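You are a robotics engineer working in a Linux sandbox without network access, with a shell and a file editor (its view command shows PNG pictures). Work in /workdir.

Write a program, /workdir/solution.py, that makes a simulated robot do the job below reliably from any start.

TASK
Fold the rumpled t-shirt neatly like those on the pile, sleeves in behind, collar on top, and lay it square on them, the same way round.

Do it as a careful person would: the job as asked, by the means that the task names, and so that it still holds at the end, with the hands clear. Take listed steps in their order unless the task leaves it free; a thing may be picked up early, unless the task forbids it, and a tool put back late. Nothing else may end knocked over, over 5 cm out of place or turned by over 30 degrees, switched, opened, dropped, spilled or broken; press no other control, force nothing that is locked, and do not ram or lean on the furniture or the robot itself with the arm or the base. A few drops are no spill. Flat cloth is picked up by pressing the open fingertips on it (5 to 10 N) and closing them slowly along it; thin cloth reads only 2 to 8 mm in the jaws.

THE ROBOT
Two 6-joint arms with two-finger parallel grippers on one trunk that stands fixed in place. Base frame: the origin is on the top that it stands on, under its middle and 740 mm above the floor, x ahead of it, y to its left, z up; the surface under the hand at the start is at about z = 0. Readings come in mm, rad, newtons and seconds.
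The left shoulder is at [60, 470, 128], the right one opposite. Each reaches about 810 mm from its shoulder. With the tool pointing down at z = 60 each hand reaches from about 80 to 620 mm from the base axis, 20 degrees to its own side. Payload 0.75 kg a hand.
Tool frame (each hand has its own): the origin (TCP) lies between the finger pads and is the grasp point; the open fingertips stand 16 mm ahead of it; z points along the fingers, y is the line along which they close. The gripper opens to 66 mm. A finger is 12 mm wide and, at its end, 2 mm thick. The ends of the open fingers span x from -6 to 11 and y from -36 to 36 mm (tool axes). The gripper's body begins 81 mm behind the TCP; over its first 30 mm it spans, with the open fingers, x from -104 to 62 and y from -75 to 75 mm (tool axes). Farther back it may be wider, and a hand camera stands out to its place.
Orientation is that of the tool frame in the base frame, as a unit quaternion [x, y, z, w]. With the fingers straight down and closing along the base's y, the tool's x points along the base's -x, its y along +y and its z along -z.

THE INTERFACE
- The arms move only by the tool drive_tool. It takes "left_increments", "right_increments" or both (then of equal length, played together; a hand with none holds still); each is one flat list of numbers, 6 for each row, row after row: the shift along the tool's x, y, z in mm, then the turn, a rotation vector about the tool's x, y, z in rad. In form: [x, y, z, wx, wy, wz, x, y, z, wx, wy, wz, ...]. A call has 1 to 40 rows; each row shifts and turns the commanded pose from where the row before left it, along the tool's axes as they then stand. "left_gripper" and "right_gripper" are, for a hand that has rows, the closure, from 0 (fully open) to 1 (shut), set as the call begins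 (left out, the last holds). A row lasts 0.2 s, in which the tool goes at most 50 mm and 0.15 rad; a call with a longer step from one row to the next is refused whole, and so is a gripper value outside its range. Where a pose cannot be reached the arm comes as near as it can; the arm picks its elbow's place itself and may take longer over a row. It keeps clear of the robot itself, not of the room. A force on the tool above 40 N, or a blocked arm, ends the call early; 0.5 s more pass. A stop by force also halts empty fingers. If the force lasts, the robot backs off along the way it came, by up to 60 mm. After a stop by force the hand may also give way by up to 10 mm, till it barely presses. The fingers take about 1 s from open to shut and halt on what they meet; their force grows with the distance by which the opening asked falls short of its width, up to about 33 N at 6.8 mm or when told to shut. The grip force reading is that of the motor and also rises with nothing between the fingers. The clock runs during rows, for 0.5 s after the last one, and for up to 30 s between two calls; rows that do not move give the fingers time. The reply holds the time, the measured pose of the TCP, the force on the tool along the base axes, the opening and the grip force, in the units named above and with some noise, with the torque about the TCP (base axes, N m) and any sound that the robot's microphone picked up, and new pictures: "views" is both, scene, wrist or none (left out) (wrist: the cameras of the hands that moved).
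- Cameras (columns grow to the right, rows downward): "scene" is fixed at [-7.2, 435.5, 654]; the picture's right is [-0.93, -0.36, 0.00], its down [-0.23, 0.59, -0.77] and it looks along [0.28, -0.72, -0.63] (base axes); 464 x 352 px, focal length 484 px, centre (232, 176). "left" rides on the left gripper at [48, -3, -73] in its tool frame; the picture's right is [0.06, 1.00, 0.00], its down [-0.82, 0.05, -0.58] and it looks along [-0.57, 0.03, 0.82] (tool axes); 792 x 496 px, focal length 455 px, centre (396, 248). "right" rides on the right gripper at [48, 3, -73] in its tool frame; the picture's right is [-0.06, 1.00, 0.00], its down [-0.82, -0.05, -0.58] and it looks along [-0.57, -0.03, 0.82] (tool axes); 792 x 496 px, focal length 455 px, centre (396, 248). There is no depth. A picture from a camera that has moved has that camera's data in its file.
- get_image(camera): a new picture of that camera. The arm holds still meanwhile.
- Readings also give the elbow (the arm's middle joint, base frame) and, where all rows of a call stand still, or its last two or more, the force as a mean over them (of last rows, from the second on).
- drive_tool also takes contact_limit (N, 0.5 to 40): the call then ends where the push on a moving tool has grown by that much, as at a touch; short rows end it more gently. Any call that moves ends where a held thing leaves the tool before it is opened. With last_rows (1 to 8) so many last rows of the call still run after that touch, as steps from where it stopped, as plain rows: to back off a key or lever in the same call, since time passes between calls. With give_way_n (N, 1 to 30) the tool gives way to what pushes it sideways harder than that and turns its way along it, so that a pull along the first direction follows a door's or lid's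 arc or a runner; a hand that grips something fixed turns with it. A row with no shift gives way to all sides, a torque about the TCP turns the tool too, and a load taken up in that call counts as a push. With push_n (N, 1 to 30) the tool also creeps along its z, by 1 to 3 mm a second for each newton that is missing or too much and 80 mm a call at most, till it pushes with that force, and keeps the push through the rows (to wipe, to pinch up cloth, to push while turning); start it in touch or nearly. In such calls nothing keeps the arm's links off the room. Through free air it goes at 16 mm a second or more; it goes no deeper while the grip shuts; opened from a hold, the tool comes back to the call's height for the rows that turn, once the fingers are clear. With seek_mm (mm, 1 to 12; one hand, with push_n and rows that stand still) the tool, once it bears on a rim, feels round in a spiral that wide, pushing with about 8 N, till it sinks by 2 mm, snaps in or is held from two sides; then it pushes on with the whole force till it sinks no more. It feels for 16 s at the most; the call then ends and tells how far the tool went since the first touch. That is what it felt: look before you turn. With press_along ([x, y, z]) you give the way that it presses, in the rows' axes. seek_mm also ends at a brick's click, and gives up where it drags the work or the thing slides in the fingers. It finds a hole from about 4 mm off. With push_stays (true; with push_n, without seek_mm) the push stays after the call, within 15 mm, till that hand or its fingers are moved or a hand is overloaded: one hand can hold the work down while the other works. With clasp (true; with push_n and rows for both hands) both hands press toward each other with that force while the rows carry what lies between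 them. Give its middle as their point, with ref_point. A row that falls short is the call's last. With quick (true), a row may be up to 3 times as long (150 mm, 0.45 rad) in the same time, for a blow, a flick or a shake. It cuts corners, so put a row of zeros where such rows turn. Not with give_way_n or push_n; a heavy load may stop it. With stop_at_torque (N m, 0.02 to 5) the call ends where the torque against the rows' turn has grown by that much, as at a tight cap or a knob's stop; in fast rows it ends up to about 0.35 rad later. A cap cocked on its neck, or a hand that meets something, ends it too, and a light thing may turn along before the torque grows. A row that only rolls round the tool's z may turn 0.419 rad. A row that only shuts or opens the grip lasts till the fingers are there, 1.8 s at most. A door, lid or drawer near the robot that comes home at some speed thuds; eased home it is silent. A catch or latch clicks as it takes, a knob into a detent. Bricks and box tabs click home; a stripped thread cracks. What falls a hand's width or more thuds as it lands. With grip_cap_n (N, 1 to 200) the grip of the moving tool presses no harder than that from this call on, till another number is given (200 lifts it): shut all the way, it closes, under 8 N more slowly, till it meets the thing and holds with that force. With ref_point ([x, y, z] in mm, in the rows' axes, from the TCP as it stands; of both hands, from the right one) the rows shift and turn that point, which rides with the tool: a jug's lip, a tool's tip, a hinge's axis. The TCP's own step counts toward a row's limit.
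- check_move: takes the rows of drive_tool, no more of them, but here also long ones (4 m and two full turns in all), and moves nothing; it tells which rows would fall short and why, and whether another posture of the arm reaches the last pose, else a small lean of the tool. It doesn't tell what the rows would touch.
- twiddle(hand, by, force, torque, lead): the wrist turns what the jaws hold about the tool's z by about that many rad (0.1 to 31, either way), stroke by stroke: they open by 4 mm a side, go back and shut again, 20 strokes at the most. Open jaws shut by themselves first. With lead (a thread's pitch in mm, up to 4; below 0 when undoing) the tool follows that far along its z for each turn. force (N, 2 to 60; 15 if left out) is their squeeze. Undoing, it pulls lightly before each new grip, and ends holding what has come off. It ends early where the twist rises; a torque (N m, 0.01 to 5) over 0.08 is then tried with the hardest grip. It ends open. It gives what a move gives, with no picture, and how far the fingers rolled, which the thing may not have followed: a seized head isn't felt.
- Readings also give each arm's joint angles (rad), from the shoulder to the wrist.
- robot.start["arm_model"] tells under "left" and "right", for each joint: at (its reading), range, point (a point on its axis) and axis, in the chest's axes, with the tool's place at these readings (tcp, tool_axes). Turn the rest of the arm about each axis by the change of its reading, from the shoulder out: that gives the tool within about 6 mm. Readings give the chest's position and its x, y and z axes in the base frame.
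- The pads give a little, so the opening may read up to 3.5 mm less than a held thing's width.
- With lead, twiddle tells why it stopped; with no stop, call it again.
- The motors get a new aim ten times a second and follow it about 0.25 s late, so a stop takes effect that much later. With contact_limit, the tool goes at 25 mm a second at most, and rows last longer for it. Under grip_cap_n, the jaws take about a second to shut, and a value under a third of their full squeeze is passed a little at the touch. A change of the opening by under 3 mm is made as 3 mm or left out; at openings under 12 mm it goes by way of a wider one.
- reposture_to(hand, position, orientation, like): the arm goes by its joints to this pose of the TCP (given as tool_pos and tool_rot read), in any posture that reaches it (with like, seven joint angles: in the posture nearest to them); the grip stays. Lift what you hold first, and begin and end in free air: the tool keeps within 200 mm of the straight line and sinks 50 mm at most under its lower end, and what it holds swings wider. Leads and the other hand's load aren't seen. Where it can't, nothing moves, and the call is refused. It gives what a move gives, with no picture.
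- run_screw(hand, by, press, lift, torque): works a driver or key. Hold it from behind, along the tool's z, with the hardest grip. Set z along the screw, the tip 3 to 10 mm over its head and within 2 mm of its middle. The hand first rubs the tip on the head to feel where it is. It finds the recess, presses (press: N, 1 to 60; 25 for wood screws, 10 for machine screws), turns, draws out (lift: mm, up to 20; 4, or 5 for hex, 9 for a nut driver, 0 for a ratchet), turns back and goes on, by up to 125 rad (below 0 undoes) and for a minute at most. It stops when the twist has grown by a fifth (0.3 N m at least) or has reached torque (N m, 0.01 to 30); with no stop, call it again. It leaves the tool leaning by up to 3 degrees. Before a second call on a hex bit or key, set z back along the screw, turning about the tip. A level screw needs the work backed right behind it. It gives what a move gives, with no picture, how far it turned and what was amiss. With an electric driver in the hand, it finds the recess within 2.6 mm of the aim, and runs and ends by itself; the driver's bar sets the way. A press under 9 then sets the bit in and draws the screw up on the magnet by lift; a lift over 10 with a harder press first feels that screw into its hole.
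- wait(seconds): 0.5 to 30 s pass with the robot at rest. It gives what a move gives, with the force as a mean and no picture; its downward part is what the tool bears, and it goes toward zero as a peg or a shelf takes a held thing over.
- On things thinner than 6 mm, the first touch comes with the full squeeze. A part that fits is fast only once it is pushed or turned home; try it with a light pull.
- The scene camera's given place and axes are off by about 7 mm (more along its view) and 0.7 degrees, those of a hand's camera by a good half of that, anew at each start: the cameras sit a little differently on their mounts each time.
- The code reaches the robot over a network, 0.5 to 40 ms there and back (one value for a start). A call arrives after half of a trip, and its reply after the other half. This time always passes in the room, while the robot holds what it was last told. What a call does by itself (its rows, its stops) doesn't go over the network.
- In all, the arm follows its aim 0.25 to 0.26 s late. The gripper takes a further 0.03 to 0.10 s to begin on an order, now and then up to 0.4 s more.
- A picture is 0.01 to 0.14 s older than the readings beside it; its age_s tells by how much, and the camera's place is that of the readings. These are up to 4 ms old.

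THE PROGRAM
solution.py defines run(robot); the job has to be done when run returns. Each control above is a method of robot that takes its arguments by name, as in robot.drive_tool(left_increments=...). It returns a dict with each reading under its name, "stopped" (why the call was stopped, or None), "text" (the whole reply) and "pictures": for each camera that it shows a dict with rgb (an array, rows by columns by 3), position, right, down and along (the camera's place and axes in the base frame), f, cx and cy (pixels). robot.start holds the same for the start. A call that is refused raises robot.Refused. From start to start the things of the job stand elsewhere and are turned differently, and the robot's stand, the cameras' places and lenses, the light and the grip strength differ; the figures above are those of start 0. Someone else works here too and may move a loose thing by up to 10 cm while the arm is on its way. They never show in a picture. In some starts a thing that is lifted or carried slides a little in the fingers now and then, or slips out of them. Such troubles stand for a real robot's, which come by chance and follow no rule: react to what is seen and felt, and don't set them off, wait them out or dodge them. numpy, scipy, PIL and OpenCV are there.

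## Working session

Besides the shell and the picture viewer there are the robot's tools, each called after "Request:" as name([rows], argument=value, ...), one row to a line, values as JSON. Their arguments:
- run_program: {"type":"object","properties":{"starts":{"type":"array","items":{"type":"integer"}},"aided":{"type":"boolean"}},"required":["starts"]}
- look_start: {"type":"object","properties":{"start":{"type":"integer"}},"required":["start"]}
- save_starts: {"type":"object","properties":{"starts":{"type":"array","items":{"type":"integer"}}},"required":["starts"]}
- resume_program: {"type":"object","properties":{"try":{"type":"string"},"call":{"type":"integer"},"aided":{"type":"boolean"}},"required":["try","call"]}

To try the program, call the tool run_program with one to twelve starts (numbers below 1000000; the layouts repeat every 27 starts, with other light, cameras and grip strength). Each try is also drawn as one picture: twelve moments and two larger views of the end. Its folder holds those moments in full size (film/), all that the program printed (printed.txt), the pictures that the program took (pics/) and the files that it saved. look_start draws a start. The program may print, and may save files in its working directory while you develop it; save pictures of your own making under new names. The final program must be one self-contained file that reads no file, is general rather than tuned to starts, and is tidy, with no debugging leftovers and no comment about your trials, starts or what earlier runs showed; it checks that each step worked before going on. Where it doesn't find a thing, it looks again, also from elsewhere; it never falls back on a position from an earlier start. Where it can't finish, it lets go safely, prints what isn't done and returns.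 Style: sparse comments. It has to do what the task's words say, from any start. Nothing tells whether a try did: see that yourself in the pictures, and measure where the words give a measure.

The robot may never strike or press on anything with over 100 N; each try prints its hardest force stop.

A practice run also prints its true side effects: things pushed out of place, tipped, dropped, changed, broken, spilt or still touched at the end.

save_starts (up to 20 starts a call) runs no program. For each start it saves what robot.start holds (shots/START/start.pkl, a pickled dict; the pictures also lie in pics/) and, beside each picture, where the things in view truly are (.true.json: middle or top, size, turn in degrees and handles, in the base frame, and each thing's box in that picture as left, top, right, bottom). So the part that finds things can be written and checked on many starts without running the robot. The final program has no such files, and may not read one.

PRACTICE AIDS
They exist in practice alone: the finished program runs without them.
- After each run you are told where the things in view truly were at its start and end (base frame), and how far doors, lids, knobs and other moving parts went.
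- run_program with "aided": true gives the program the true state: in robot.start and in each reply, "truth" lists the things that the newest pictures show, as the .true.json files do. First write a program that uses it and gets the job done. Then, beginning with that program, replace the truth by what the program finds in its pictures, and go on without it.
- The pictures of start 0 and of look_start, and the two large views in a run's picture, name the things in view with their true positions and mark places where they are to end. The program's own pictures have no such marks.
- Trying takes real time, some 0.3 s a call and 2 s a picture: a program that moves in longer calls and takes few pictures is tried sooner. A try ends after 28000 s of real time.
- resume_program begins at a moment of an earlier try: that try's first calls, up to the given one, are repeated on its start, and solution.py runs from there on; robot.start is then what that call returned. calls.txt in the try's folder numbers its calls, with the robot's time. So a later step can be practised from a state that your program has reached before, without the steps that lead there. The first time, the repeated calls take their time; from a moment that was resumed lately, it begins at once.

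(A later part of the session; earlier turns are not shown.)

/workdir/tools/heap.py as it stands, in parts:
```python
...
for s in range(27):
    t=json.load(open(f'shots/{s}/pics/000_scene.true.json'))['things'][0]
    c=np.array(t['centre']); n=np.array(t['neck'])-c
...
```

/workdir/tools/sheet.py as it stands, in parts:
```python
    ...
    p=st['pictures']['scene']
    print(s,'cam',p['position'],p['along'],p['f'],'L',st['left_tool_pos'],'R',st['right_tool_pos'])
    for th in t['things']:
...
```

View /workdir/runs/004_start0/film.png

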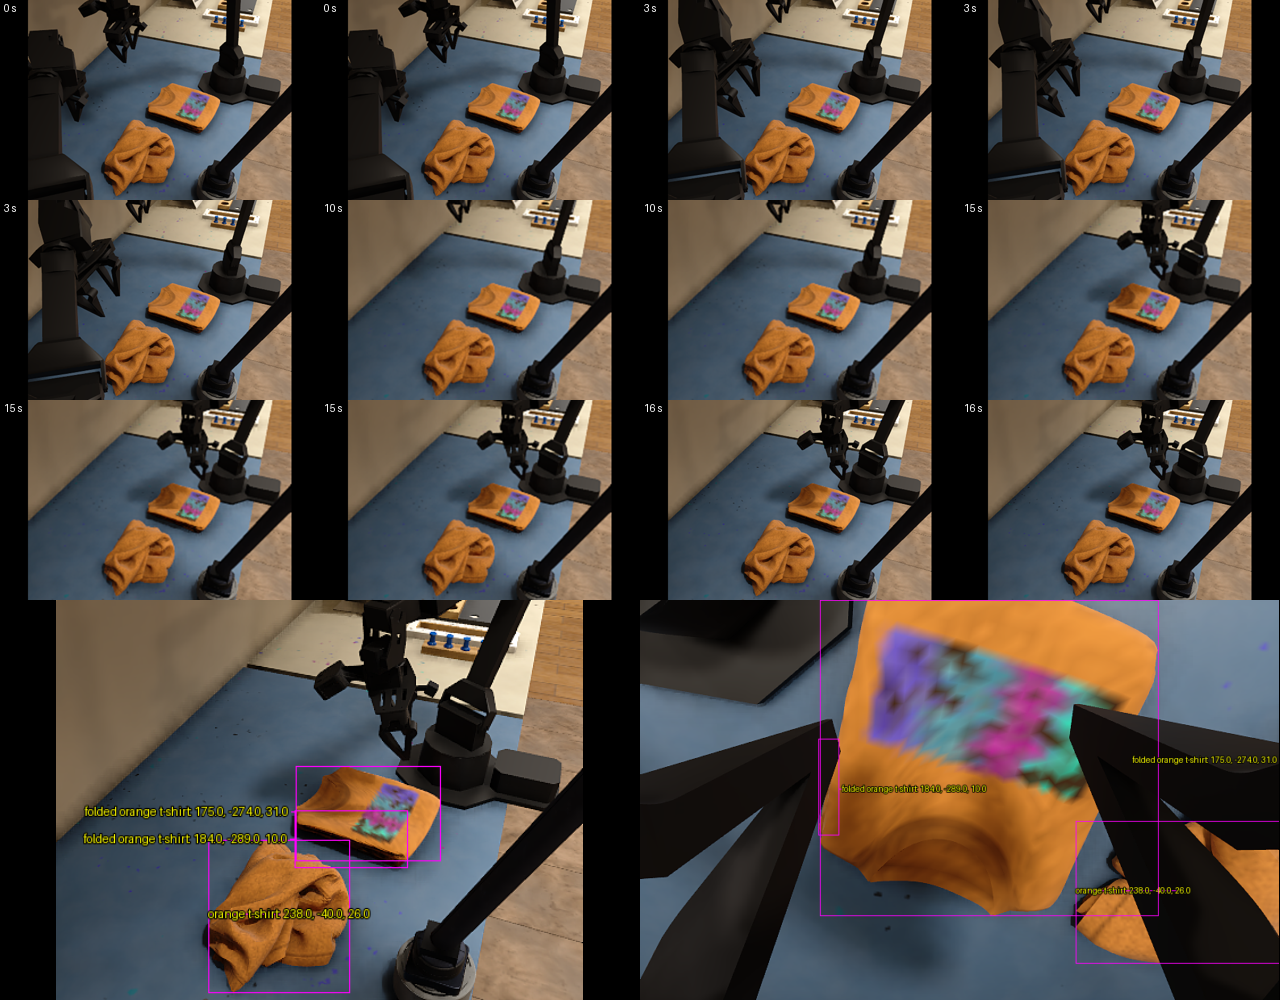

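```bash
cd /workdir; which gcc g++ cc clang; python3 -c "import numba" ; python3 -c "import mujoco"; python3 -c "import matplotlib"; python3 --version; cat > tools/vw.py <<'E'
import numpy as np, cv2, json, pickle, glob, os
def load(path):
    p=json.load(open(path.replace('.png','.json')))
    for k in ('position','right','down','along'): p[k]=np.array(p[k])
    p['rgb']=cv2.imread(path)[...,::-1].copy()
    return p
def project(p,P):
    d=np.asarray(P,float)-p['position']; z=d@p['along']
    return np.stack([p['cx']+p['f']*(d@p['right'])/z,p['cy']+p['f']*(d@p['down'])/z],-1),z
def top(p,z=0,xr=(-100,700),yr=(-650,750),s=2.,grid=True):
    X,Y=np.meshgrid(np.arange(xr[1],xr[0],-s),np.arange(yr[1],yr[0],-s),indexing='ij')
    uv,d=project(p,np.stack([X,Y,np.full_like(X,z)],-1)); uv[d<1]=-9
    im=cv2.remap(p['rgb'][...,::-1],uv[...,0].astype('f4')-.5,uv[...,1].astype('f4')-.5,cv2.INTER_CUBIC)
    if grid:
        for x in range(int(np.ceil(xr[0]/100))*100,int(xr[1]),100):
            for y in range(int(np.ceil(yr[0]/100))*100,int(yr[1]),100):
                cv2.drawMarker(im,(int((yr[1]-y)/s),int((xr[1]-x)/s)),(255,255,255) if x and y else (0,255,255),0,5)
    return im
def tile(ims,n):
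    ims=list(ims)
    h=max(i.shape[0] for i in ims); w=max(i.shape[1] for i in ims)
    ims=[cv2.copyMakeBorder(i,0,h-i.shape[0]+2,0,w-i.shape[1]+2,0) for i in ims]
    while len(ims)%n: ims.append(ims[0]*0)
    return np.vstack([np.hstack(ims[i:i+n]) for i in range(0,len(ims),n)])
def lab(im,t):
    im=np.ascontiguousarray(im); cv2.putText(im,str(t),(5,18),0,0.55,(0,255,255),2); return im
E
python3 - <<'E'
import sys; sys.path.insert(0,'/workdir/tools')
from vw import *
ims=[lab(top(load(f'/workdir/shots/{s}/pics/000_scene.png'),s=2.5),s) for s in [1,7,8,12,15,19,25,4,22]]
cv2.imwrite('/workdir/view/a.png',tile(ims,3))
E
```

```text
Python 3.13.15which: no gcc in (/usr/local/sbin:/usr/local/bin:/usr/sbin:/usr/bin:/sbin:/bin)
which: no g++ in (/usr/local/sbin:/usr/local/bin:/usr/sbin:/usr/bin:/sbin:/bin)
which: no cc in (/usr/local/sbin:/usr/local/bin:/usr/sbin:/usr/bin:/sbin:/bin)
which: no clang in (/usr/local/sbin:/usr/local/bin:/usr/sbin:/usr/bin:/sbin:/bin)
Traceback (most recent call last):
  File "<string>", line 1, in <module>
    import numba
ModuleNotFoundError: No module named 'numba'
Traceback (most recent call last):
  File "<string>", line 1, in <module>
    import matplotlib
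ModuleNotFoundError: No module named 'matplotlib'
```

View /workdir/view/a.png

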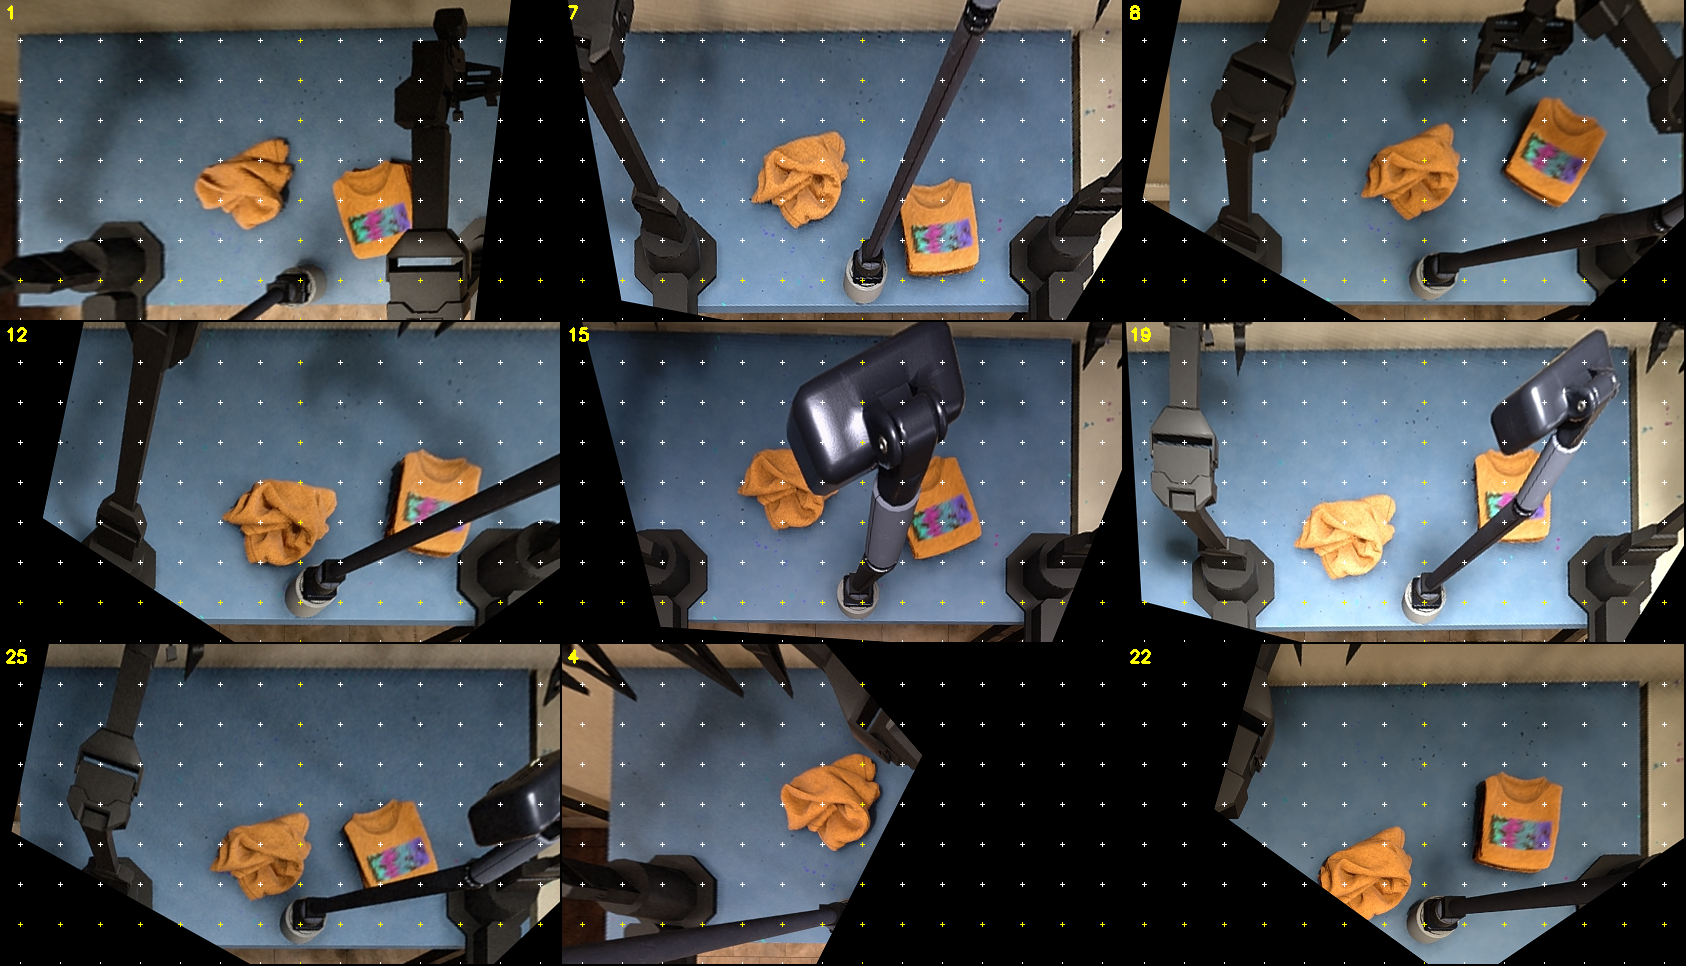

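```bash
cd /workdir; mkdir -p src exp; cat > src/motion.py <<'E'
import math

import cv2
import numpy as np
from scipy import ndimage, optimize
from scipy.spatial.transform import Rotation as Rot

UP = np.array([0.0, 0.0, 1.0])
TIP = 16.0


def unit(v):
    v = np.asarray(v, float)
    return v / (np.linalg.norm(v) + 1e-12)


def wrap(a):
    return (a + math.pi) % (2 * math.pi) - math.pi


def heading(v):
    return math.atan2(v[1], v[0])


def ray(a):
    return np.array([math.cos(a), math.sin(a)])


def at(xy, z):
    return np.array([xy[0], xy[1], z], float)


def rz(a):
    c, s = math.cos(a), math.sin(a)
    return np.array([[c, -s, 0], [s, c, 0], [0, 0, 1.0]])


def ry(a):
    c, s = math.cos(a), math.sin(a)
    return np.array([[c, 0, s], [0, 1.0, 0], [-s, 0, c]])


def tool_axes(yaw, lean=0.0, lean_to=None):
    """Fingers down, closing across the heading yaw, then leant so that they point toward lean_to."""
    lean_to = yaw if lean_to is None else lean_to
    return rz(lean_to) @ ry(math.pi - lean) @ rz(lean_to - yaw)


class Arm:
    BEND = 0.196

    def __init__(self, name, start):
        model = start["arm_model"][name]
        points = np.array(model["point"], float)
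        self.name = name
        self.shoulder = points[1] + np.array(start["chest position"], float)
        self.upper = np.linalg.norm(points[3] - points[1])
        self.fore = np.linalg.norm(points[5] - points[3])
        self.hand = np.linalg.norm(np.array(model["tcp"]) - points[5])
        self.limits = np.array(model["range"], float)[[0, 1, 3, 4, 5, 6]]
        self.closure = 0.0
        self.read(start)
        self.sync()

    def read(self, reply):
        self.pos = np.array(reply[self.name + "_tool_pos"], float)
        self.rot = Rot.from_quat(reply[self.name + "_tool_rot"]).as_matrix()
        self.width = reply[self.name + "_gripper_width"]
        self.force = np.array(reply[self.name + "_force"], float)

    def sync(self):
        self.p, self.R = self.pos.copy(), self.rot.copy()

    def bearing(self, p):
        return heading(np.asarray(p)[:2] - self.shoulder[:2])

    def joints(self, p, R):
        w = p - self.hand * R[:, 2] - self.shoulder
        d = np.linalg.norm(w)
        if not 130 < d < self.upper + self.fore - 6:
            return None
        a, b = self.upper, self.fore
        first = math.atan2(math.hypot(w[0], w[1]), w[2]) - math.acos((a * a + d * d - b * b) / (2 * a * d))
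        pitch = first + math.pi - math.acos((a * a + b * b - d * d) / (2 * a * b))
        M = (rz(heading(w)) @ ry(pitch)).T @ R
        sign = 1.0 if M[0, 2] >= 0 or M[2, 2] < 0.7 else -1.0
        bend = sign * math.acos(np.clip(M[2, 2], -1, 1))
        twist = math.atan2(sign * M[1, 2], sign * M[0, 2])
        roll = math.atan2(sign * M[2, 1], -sign * M[2, 0])
        return np.array([heading(w), first - self.BEND, pitch - first + self.BEND, twist, bend, roll])

    def pose(self, q):
        first, pitch = q[1] + self.BEND, q[1] + q[2]
        R = rz(q[0]) @ ry(pitch) @ rz(q[3]) @ ry(q[4]) @ rz(q[5])
        w = rz(q[0]) @ (self.upper * ry(first)[:, 2] + self.fore * ry(pitch)[:, 2])
        return self.shoulder + w + self.hand * R[:, 2], R

    def reaches(self, p, R, margin=0.07):
        q = self.joints(p, R)
        return q is not None and bool(np.all((q > self.limits[:, 0] + margin) & (q < self.limits[:, 1] - margin)))

    def least_lean(self, p, yaw, lean_to=None, least=0.0):
        lean_to = self.bearing(p) if lean_to is None else lean_to
        for lean in np.arange(least, 2.0, 0.02):
            if self.reaches(p, tool_axes(yaw, lean, lean_to), 0.12):
                return float(lean)
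        return None

    def upright(self, p, yaw=None, least=0.0):
        """The pose at p whose fingers are as near to straight down as the arm allows."""
        p = np.asarray(p, float)
        yaw = self.bearing(p) if yaw is None else yaw
        lean = self.least_lean(p, yaw, least=least)
        if lean is None:
            raise Trouble(f"the {self.name} hand cannot reach {np.round(p)}")
        return p, tool_axes(yaw, lean, self.bearing(p))

    def swing(self, p, R):
        """Poses along a straight line in the joints."""
        q0, q1 = self.joints(self.p, self.R), self.joints(np.asarray(p, float), R)
        if q0 is None or q1 is None:
            return [(p, R)]
        n = max(2, int(np.abs(q1 - q0).max() / 0.08) + 1)
        return [self.pose(q0 + (q1 - q0) * k / n) for k in range(1, n + 1)]


class Trouble(Exception):
    pass


def resample(path, shares):
    """Poses at the given (fractional) indices of a list of poses."""
    out = []
    for s in shares:
        i = min(int(s), len(path) - 2)
        (p0, R0), (p1, R1) = path[i], path[i + 1]
        turn = Rot.from_matrix(R0.T @ R1).as_rotvec()
        out.append((p0 + (p1 - p0) * (s - i), R0 @ Rot.from_rotvec(turn * (s - i)).as_matrix()))
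    return out


def rows_of(path):
    rows = []
    for (p0, R0), (p1, R1) in zip(path, path[1:]):
        rows += [*(R0.T @ (p1 - p0)), *Rot.from_matrix(R0.T @ R1).as_rotvec()]
    return [round(float(v), 5) for v in rows]


class Rig:
    def __init__(self, robot):
        self.robot = robot
        self.left, self.right = Arm("left", robot.start), Arm("right", robot.start)
        self.last = robot.start

    def take(self, reply):
        self.last = reply
        for arm in (self.left, self.right):
            arm.read(reply)
        return reply

    def picture(self, camera):
        return self.robot.get_image(camera=camera)["pictures"][camera]

    def move(self, paths, step=40.0, turn=0.14, rest=0, grip=None, touch=False, **options):
        """Leads each arm through its poses; all arms start and end together. True if it got there."""
        paths = {arm: [(arm.p, arm.R)] + [(np.asarray(p, float), R) for p, R in way] for arm, way in paths.items()}
        n = max(len(way) for way in paths.values()) - 1
        even = {arm: resample(way, np.linspace(0, len(way) - 1, n + 1)) for arm, way in paths.items()}
        cost = np.zeros(n)
        for way in even.values():
            for i, ((p0, R0), (p1, R1)) in enumerate(zip(way, way[1:])):
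                angle = Rot.from_matrix(R0.T @ R1).magnitude()
                cost[i] = max(cost[i], np.linalg.norm(p1 - p0) / step, angle / turn, 1e-6)
        clock = np.concatenate([[0], np.cumsum(cost)])
        shares = np.interp(np.linspace(0, clock[-1], int(math.ceil(clock[-1])) + 1), clock, np.arange(n + 1))
        return self.play({arm: resample(way, shares) + [way[-1]] * rest for arm, way in even.items()},
                         grip, touch, **options)

    def play(self, paths, grip=None, touch=False, **options):
        """Plays paths of one pose a row; the first pose of each is where the arm was last sent."""
        count = len(next(iter(paths.values()))) - 1
        for first in range(0, count, 40):
            call = dict(options)
            if first + 40 < count:
                call.pop("views", None)
            for arm, way in paths.items():
                call[arm.name + "_increments"] = rows_of(way[first:first + 41])
                closure = grip.get(arm) if isinstance(grip, dict) else grip
                if closure is not None and first == 0:
                    call[arm.name + "_gripper"] = arm.closure = float(closure)
            reply = self.take(self.robot.drive_tool(**call))
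            short = bool(reply["stopped"]) or any("out of reach" in key for key in reply)
            for arm, way in paths.items():
                arm.p, arm.R = way[min(first + 40, count)]
                astray = np.linalg.norm(arm.p - arm.pos) > 14 or Rot.from_matrix(arm.R.T @ arm.rot).magnitude() > 0.05
                if short or "push_n" in options or (astray and not touch):
                    arm.sync()
            if short:
                return False
        return True

    def hold(self, arms, rows=1, grip=None, **options):
        return self.play({arm: [(arm.p, arm.R)] * (rows + 1) for arm in arms}, grip, True, **options)
E
cat > src/debug.py <<'E'


import time as _time, pickle as _pickle
class Logged:
    def __init__(self, robot):
        self.r = robot; self.start = robot.start; self.Refused = robot.Refused; self.n = 0; self.verbose = True; self.truth = robot.start.get('truth')
    def __getattr__(self, name):
        f = getattr(self.r, name)
        def g(**kw):
            t = _time.time()
            r = f(**kw); self.n += 1
            if r.get('truth'): self.truth = r['truth']
            extra = {k: v for k, v in r.items() if 'reach' in k or 'sound' in k or 'heard' in k}
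            if name == 'drive_tool' and (self.verbose or r['stopped'] or extra):
                s = ''
                for h in ('left', 'right'):
                    if h + '_increments' in kw:
                        n = len(kw[h + '_increments']) // 6
                        s += f" {h[0].upper()}{np.round(r[h + '_tool_pos']).astype(int).tolist()} w{r[h + '_gripper_width']} Fz{r[h + '_force'][2]}"
                print(f"#{self.n} t{r['t']} ({_time.time() - t:.0f}s) n{n}{s}", r['stopped'] or '', extra or '')
            return r
        return g
    def shirt(self, show=True):
        t = [t for t in self.truth or [] if t['name'].endswith('t-shirt') and 'folded' not in t['name']]
        if not t: return None
        t = t[0]
        if show: print('   truth', [[int(v) for v in c] for c in t['own_corners']], 'neck', t['neck'], 'open', t['lies_open'], 'top', t['top_z'], {k: v for k, v in t.items() if k not in ('name', 'centre', 'corners', 'top_z', 'own_corners', 'lies_open', 'neck', 'box')} or '')
        return t
E
cat > exp/e1.py <<'E'

def run(robot):
    robot = Logged(robot); g = Rig(robot); L, R = g.left, g.right
    t = robot.shirt()
    g.move({L: L.swing(*L.upright((200, 230, 250), -0.9, 0.0))}, views='wrist')
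    g.move({L: L.swing(*L.upright((200, 230, 150), -0.9, 0.0))}, views='wrist')
    tip = np.array(t['own_corners'][3][:2]); c = np.array(t['centre'][:2])
    xy = tip + 12 * unit(c - tip)
    g.move({L: L.swing(*L.upright(at(xy, 130)))}, grip=0.4, views='wrist')
    g.move({L: [L.upright(at(xy, 45))]}, views='wrist')
    g.hold([L], 10, push_n=6, views='wrist'); print(g.last['text'])
    g.hold([L], 8, push_n=6, grip=1.0, views='wrist'); print(g.last['text'])
    g.move({L: [L.upright(at(xy, 150))]}, step=25, views='both'); robot.shirt()
    g.move({L: [L.upright(at(xy, z)) for z in (200, 250, 300, 350)]}, step=30, views='both'); robot.shirt()
    g.move({L: [L.upright(at(xy, z)) for z in (400, 450, 500, 550, 600, 650)]}, step=30, views='both'); robot.shirt()
    g.hold([L], 5, views='scene'); robot.shirt()
E
cat > mk.sh <<'E'
#!/bin/bash
cd /workdir; cat "$@" > solution.py; python3 -m py_compile solution.py
E
chmod +x mk.sh; ./mk.sh src/motion.py src/debug.py exp/e1.py
```

```text
(no output)
```

Request:
run_program(starts=[7], aided=true)

```text
start 7: the program ran to its end; ended at 19 s after 10 calls; force stops 0; side effects: class tee is still touched; picture: runs/005_start7/film.png
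truly, at the start (base frame, mm): orange t-shirt middle [254.0, 144.0, 26.0], its own corners (two of the hem, then the upper outer ends) [[272.0, 139.0, 1.0], [235.0, 194.0, 1.0], [212.0, 229.0, 5.0], [324.0, 74.0, 1.0]], the middle of its top edge [248.0, 259.0, 1.0], 24% lying open; folded orange t-shirt middle [122.0, -178.0, 31.0], turned -83.0 degrees; folded orange t-shirt middle [135.0, -180.0, 10.0], turned -85.0 degrees
truly, at the end (base frame, mm): orange t-shirt middle [334.0, 60.0, 427.0], its own corners (two of the hem, then the upper outer ends) [[397.0, 3.0, 383.0], [276.0, 20.0, 220.0], [343.0, 116.0, 213.0], [332.0, 58.0, 657.0]], the middle of its top edge [367.0, 44.0, 427.0], 11% lying open; folded orange t-shirt middle [122.0, -178.0, 31.0], turned -83.0 degrees; folded orange t-shirt middle [135.0, -180.0, 10.0], turned -85.0 degrees
 83, 49] w40.0 Fz2.9  
#5 t8.2 (24s) n10 L[318, 82, 20] w39.9 Fz8.8  
t: 8.2
left_tool_pos: [318.2, 82.0, 19.6]
left_tool_rot: [0.472, 0.881, 0.002, 0.008]
left_force: [0.9, -2.6, 8.8]
left_mean force: [1.02, -2.14, 4.42]
left_wrist_torque: [0.19, 0.24, -0.02]
left_gripper_width: 39.9
left_finger_force: 0.0
left_joint angles: [0.988, 0.511, 0.0, 1.548, -0.012, 1.068, 0.009]
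left_elbow: [168.9, 303.9, 359.9]
right_tool_pos: [396.0, -470.3, 204.5]
right_tool_rot: [0.0, 1.0, -0.003, -0.005]
right_force: [0.0, -0.2, 0.6]
right_mean force: [-0.4, -0.27, 0.11]
right_wrist_torque: [0.01, 0.06, 0.02]
right_gripper_width: 65.9
right_finger_force: 0.0
right_joint angles: [0.002, -0.066, 0.0, 1.728, -0.005, 1.491, 0.002]
right_elbow: [99.0, -469.9, 430.9]
left joints allow a turn about the tool's z of: [2.967, -2.967]
chest position: [-0.1, 0.2, 127.9]
chest axes: [[1.0, 0.0, 0.0001], [0.0, 1.0, 0.0], [-0.0001, 0.0, 1.0]]
#6 t11.2 (35s) n8 L[319, 82, 19] w7.0 Fz10.1  
t: 11.2
left_tool_pos: [318.7, 81.8, 19.1]
left_tool_rot: [0.475, 0.88, 0.001, 0.009]
left_force: [-0.1, -1.0, 10.1]
left_mean force: [0.3, -1.42, 9.85]
left_wrist_torque: [0.06, -0.03, 0.02]
left_gripper_width: 7.0
left_finger_force: 13.6
left_joint angles: [0.988, 0.511, 0.0, 1.55, -0.01, 1.065, 0.002]
left_elbow: [169.9, 304.1, 360.3]
right_tool_pos: [396.0, -470.3, 204.4]
right_tool_rot: [0.0, 1.0, -0.003, -0.005]
right_force: [-0.5, -0.5, 0.7]
right_mean force: [-0.37, -0.11, 0.25]
right_wrist_torque: [0.02, 0.03, 0.01]
right_gripper_width: 65.9
right_finger_force: 0.0
right_joint angles: [0.002, -0.066, 0.0, 1.728, -0.005, 1.491, 0.002]
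right_elbow: [99.0, -469.9, 430.9]
left joints allow a turn about the tool's z of: [2.967, -2.967]
chest position: [-0.1, 0.2, 127.9]
chest axes: [[1.0, 0.0, 0.0001], [0.0, 1.0, 0.0], [-0.0001, 0.0, 1.0]]
#7 t12.9 (22s) n6 L[315, 86, 124] w6.9 Fz-6.2  
   truth [[270, 141, 1], [233, 196, 1], [210, 231, 6], [326, 70, 105]] neck [269.0, 245.0, 2.0] open 0.22 top 127.0 
#8 t15.1 (25s) n8 L[312, 88, 367] w6.9 Fz-0.1  
   truth [[376, 76, 99], [261, 146, 1], [228, 171, 4], [325, 69, 352]] neck [343.0, 130.0, 159.0] open 0.13 top 372.0 
#9 t17.6 (27s) n10 L[320, 76, 640] w6.9 Fz14.4  
   truth [[398, 1, 383], [277, 17, 219], [345, 111, 212], [332, 58, 656]] neck [368.0, 43.0, 426.0] open 0.11 top 677.0 
#10 t19.2 (14s) n5 L[320, 76, 640] w6.9 Fz12.1  
   truth [[397, 3, 383], [276, 20, 220], [343, 116, 213], [332, 58, 657]] neck [367.0, 44.0, 427.0] open 0.11 top 678.0
```

```bash
cd /workdir; head -8 runs/005_start7/printed.txt; cat > tools/show.py <<'E'
import sys; sys.path.insert(0,'/workdir/tools')
from vw import *
run=sorted(glob.glob(f'/workdir/runs/{sys.argv[1]}*'))[-1]; n=int(sys.argv[2]); w=int(sys.argv[3])
fs=[]
for pat in sys.argv[4:]: fs+=sorted(glob.glob(f'{run}/{pat}' if '/' in pat else f'{run}/pics/{pat}.png'))
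ims=[]
for f in fs:
    im=cv2.imread(f); ims.append(lab(cv2.resize(im,(w,im.shape[0]*w//im.shape[1]),interpolation=cv2.INTER_AREA if w<im.shape[1] else cv2.INTER_CUBIC),os.path.basename(f)[:-4]))
cv2.imwrite('/workdir/view/a.png',tile(ims,n)); print(len(ims))
E
python3 tools/show.py 005 3 640 '00[1-8]_left' '0[01][0789]_scene'
```

```text
   truth [[272, 139, 1], [235, 194, 1], [212, 229, 5], [324, 74, 1]] neck [248.0, 259.0, 1.0] open 0.24 top 73.0 
#1 t1.9 (3s) n7 L[204, 229, 246] w65.9 Fz4.6  
#2 t3.1 (2s) n3 L[202, 230, 155] w65.9 Fz3.7  
#3 t4.6 (3s) n5 L[314, 86, 128] w40.0 Fz-1.4  
#4 t5.7 (3s) n3 L[317, 83, 49] w40.0 Fz2.9  
#5 t8.2 (24s) n10 L[318, 82, 20] w39.9 Fz8.8  
t: 8.2
left_tool_pos: [318.2, 82.0, 19.6]
9
```

View /workdir/view/a.png

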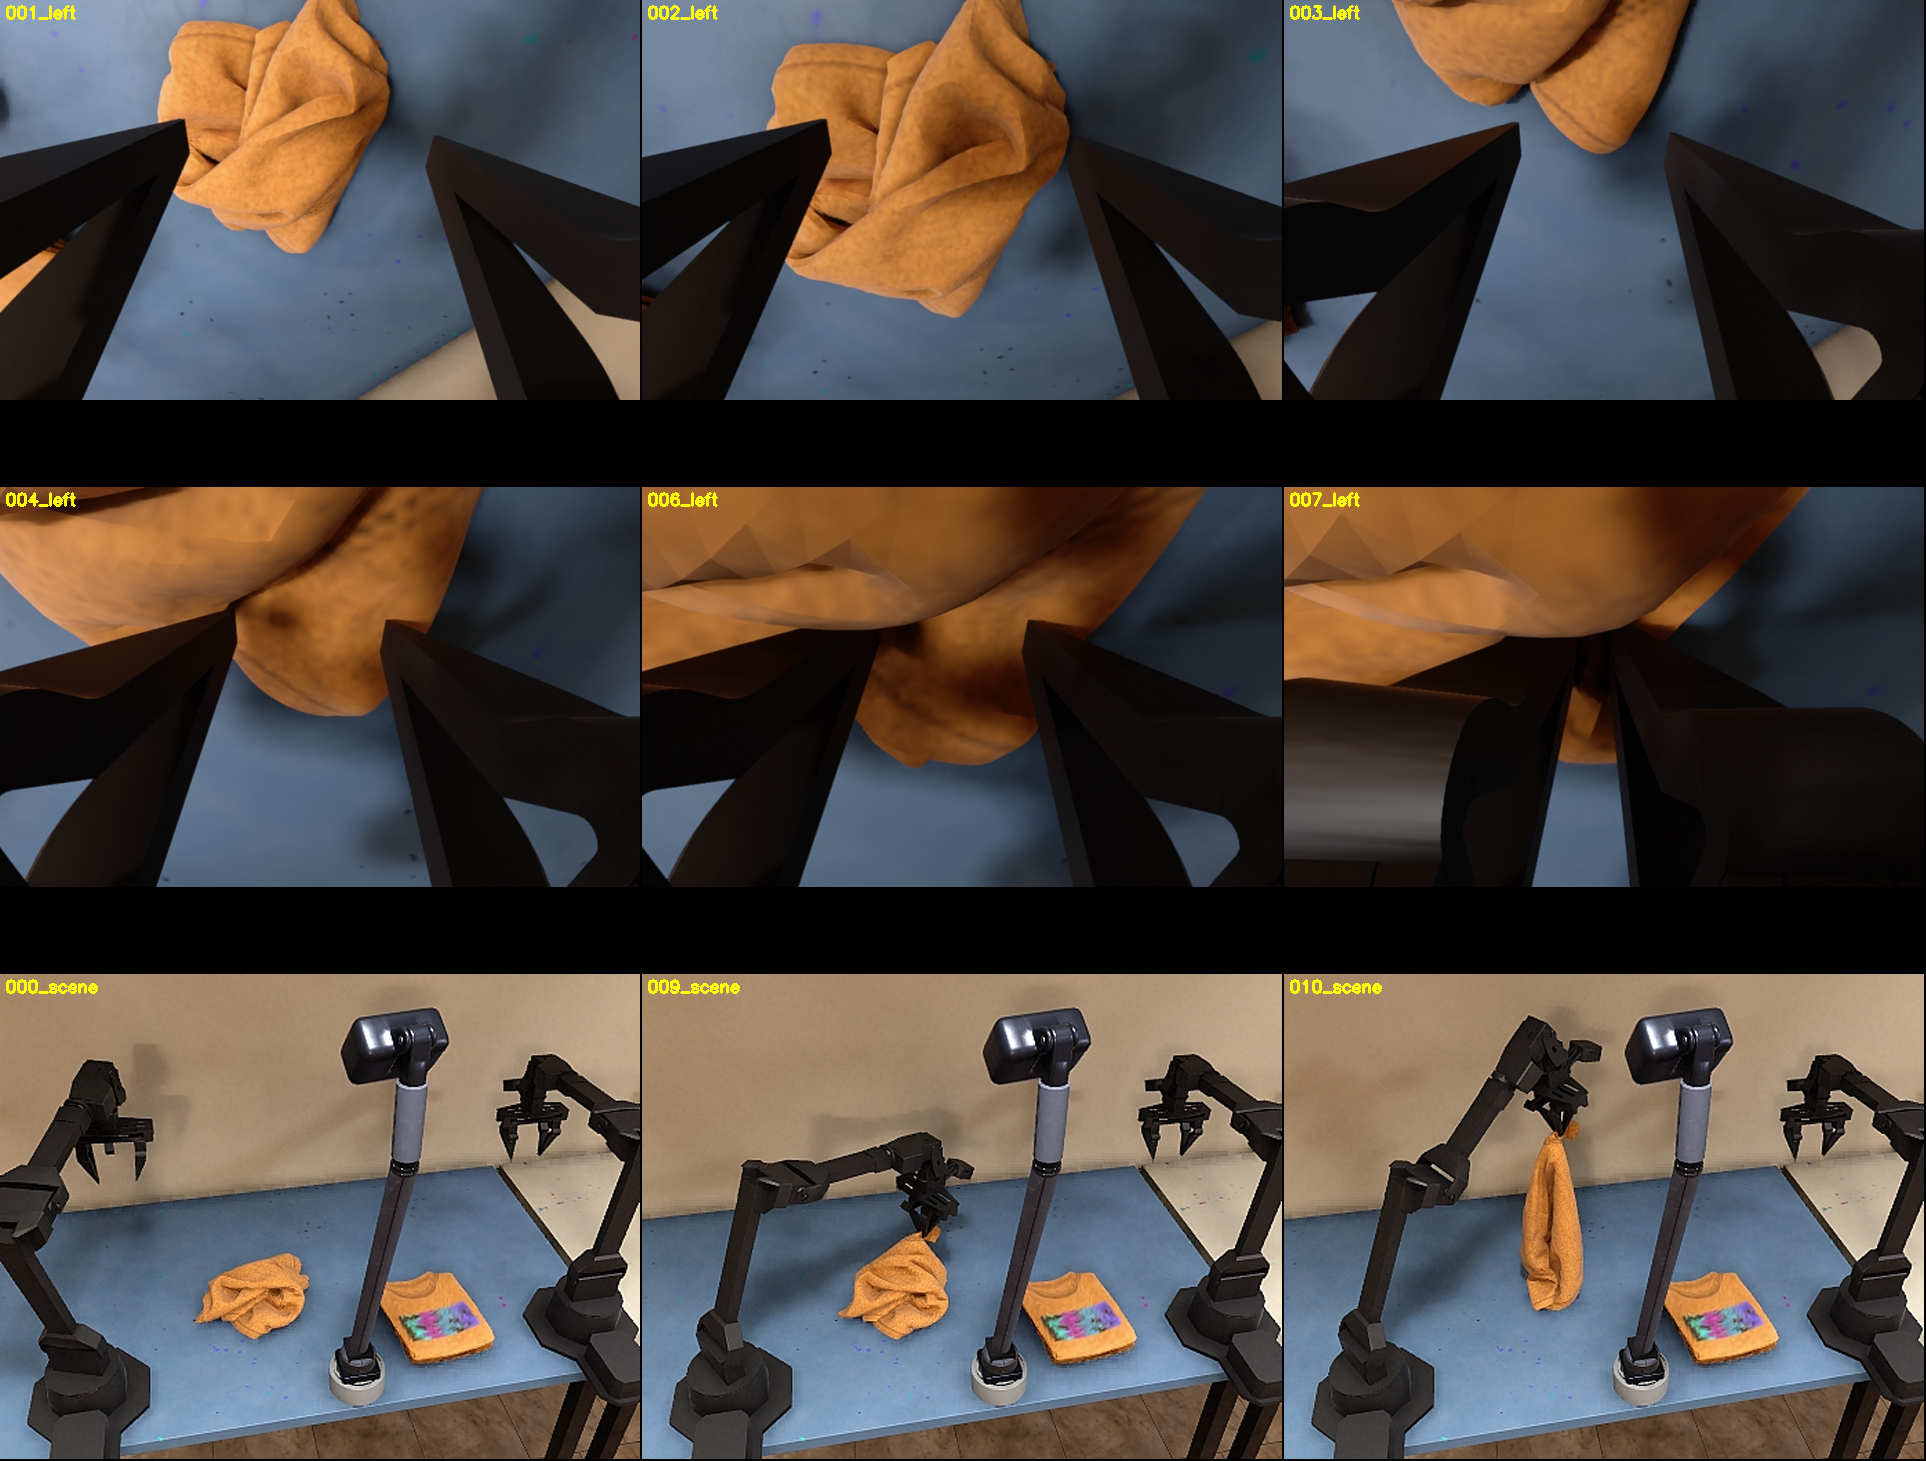

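```bash
cd /workdir; python3 -c "import mujoco; print(mujoco.__version__)"; python3 - <<'E'
import sys; sys.path.insert(0,'/workdir/tools')
from vw import *
P=dict(H1=[272, 139, 1],H2=[235, 194, 1],S2=[212, 229, 5],S1=[324, 74, 1],N=[248,259,1])
ims=[]
for f in ['001_left','002_left']:
    p=load(f'runs/005_start7/pics/{f}.png'); im=p['rgb'][...,::-1].copy()
    for k,v in P.items():
        uv=project(p,v)[0].astype(int); cv2.circle(im,tuple(uv),4,(255,0,0),-1); cv2.putText(im,k,tuple(uv+4),0,.5,(255,255,255),1)
    ims.append(im)
for s in [13,18,26,24,5,20]:
    p=load(f'shots/{s}/pics/000_scene.png'); t=json.load(open(f'shots/{s}/pics/000_scene.true.json'))['things'][0]
    b=t['box']; cx,cy=(b[0]+b[2])//2,(b[1]+b[3])//2
    M=np.array([[3,0,260-3*cx],[0,3,230-3*cy]],float)
    im=cv2.warpAffine(np.ascontiguousarray(p['rgb'][...,::-1]),M,(526,460),flags=cv2.INTER_CUBIC)
    for k,v in zip(['H1','H2','S2','S1','N'],t['own_corners']+[t['neck']]):
        uv=(M@np.r_[project(p,v)[0],1]).astype(int); cv2.circle(im,tuple(uv),4,(255,0,0),-1); cv2.putText(im,k,tuple(uv+4),0,.5,(255,255,255),1)
    ims.append(im)
a=tile(ims[:2],2); b=tile(ims[2:],3)
cv2.imwrite('view/a.png',np.vstack([a[:,:b.shape[1]],b]))
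E
```

```text
3.10.0
```

View /workdir/view/a.png

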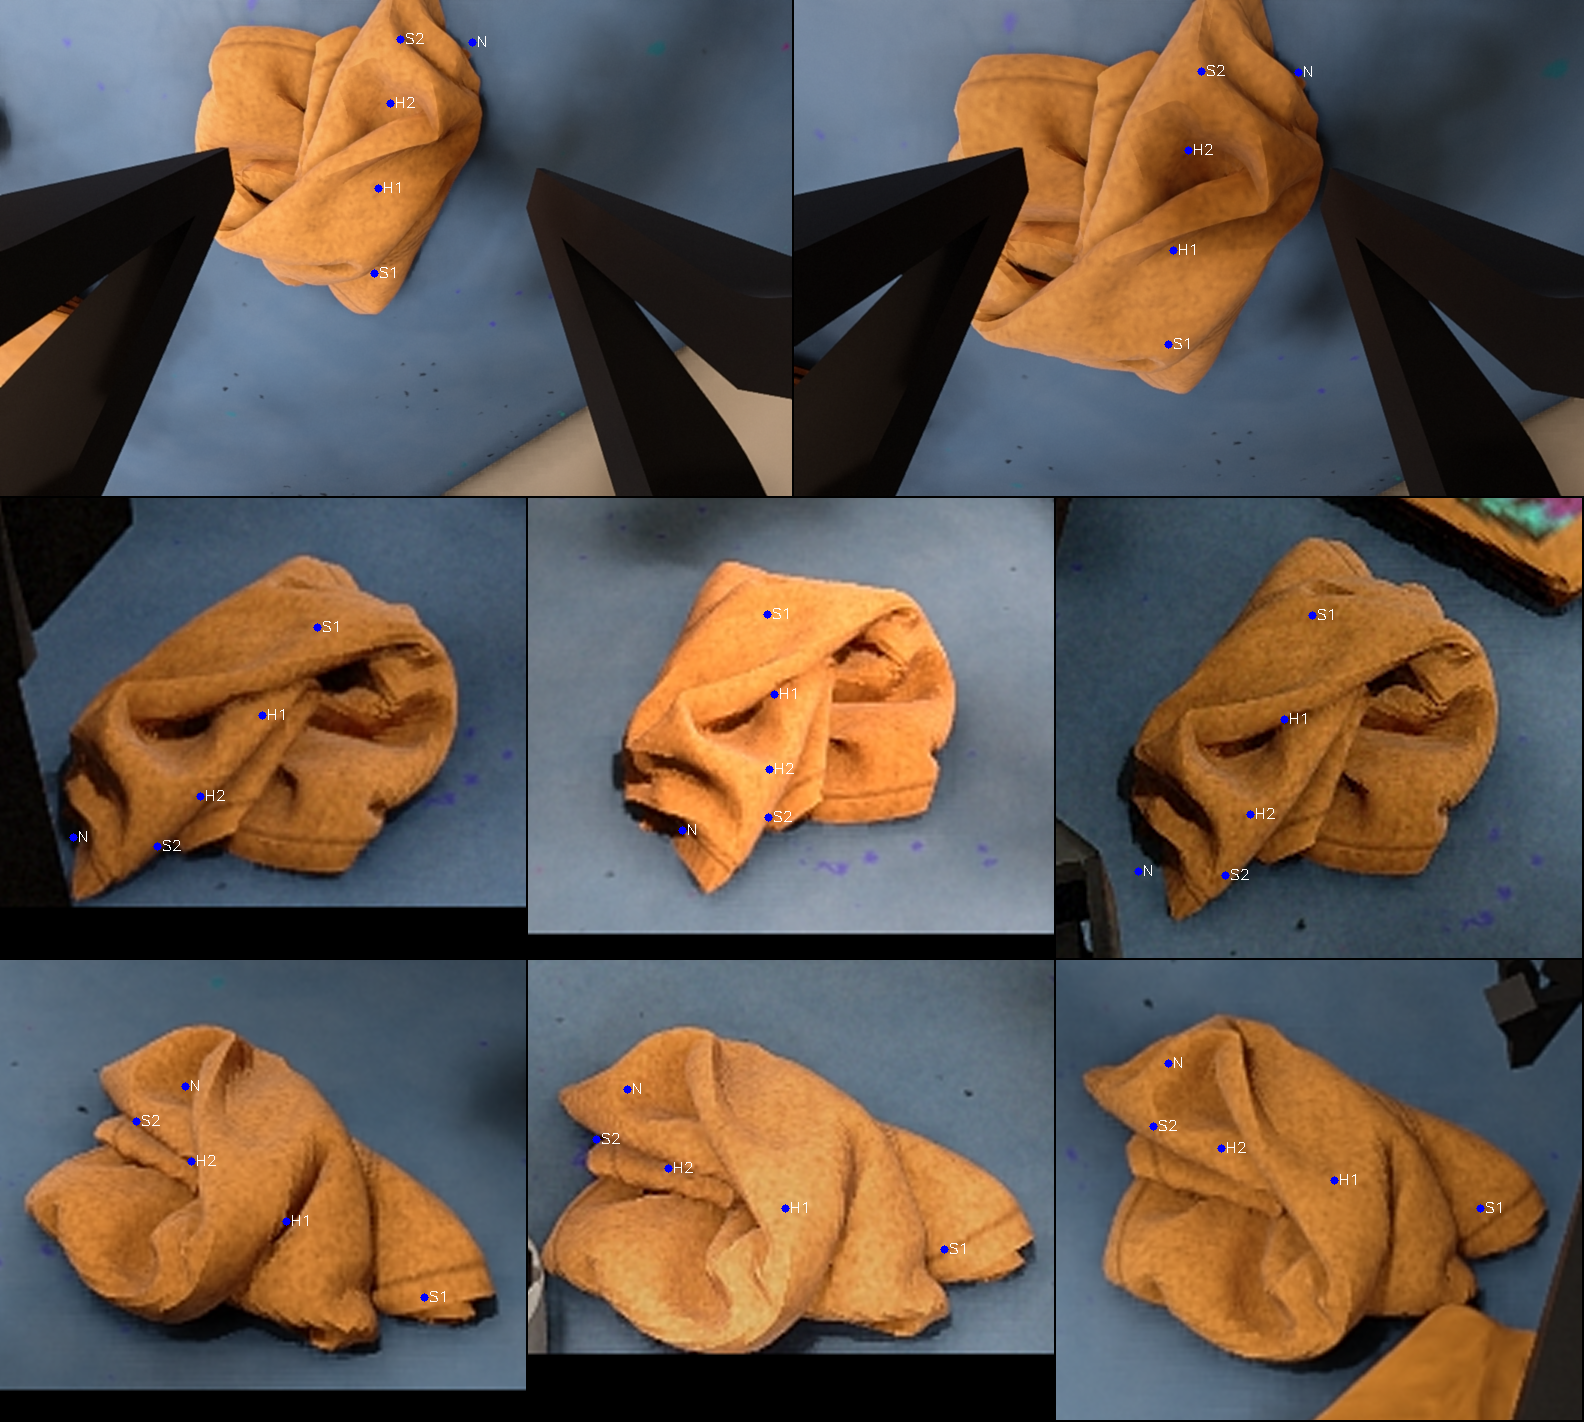

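```bash
cd /workdir; cat > exp/common.py <<'E'


def top_pose(arm, xy, height=520, back=120):
    b = arm.bearing(xy)
    for h in range(height, 200, -20):
        for lean in (0.62, 0.7, 0.8, 0.9):
            p = at(np.array(xy) - (back + 10 + (lean - 0.62) * h) * ray(b), h)
            R = rz(b) @ ry(math.pi - lean) @ rz(2.95)
            if arm.reaches(p, R): return p, R

def pinch(g, arm, xy, yaw=None, opening=0.4, force=6, views='none'):
    g.move({arm: arm.swing(*arm.upright(at(xy, 110), yaw))}, grip=opening, views=views)
    g.move({arm: [arm.upright(at(xy, 32), yaw)]}, views=views)
    g.hold([arm], 5, push_n=force)
    g.hold([arm], 2, push_n=force, grip=1.0, views=views)
E
cat > exp/e2.py <<'E'

def run(robot):
    robot = Logged(robot); g = Rig(robot); L, R = g.left, g.right
    print(_time.ctime())
    t = robot.shirt()
    tip = np.array(t['own_corners'][3][:2]); c = np.array(t['centre'][:2])
    xy = tip + 5 * unit(c - tip)
    g.move({R: R.swing(*R.upright((330, -330, 330), None, 0.95))})
    pinch(g, L, xy)
    g.move({L: [L.upright(at(xy + (np.array([350, 100]) - xy) * k / 6, 20 + 95 * k)) for k in range(1, 7)]}, step=50)
    g.hold([L, R], 1, views='both'); robot.shirt()
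    g.move({L: [L.upright(p) for p in [(350, 50, 520), (350, 20, 460), (350, 100, 380), (350, 180, 300), (350, 260, 220), (350, 340, 140), (350, 420, 80), (350, 480, 60)]],
            R: R.swing(*top_pose(R, (350, 0)))}, step=45, views='both'); robot.shirt()
    print(_time.ctime())
E
./mk.sh src/motion.py src/debug.py exp/common.py exp/e2.py
```

```text
(no output)
```

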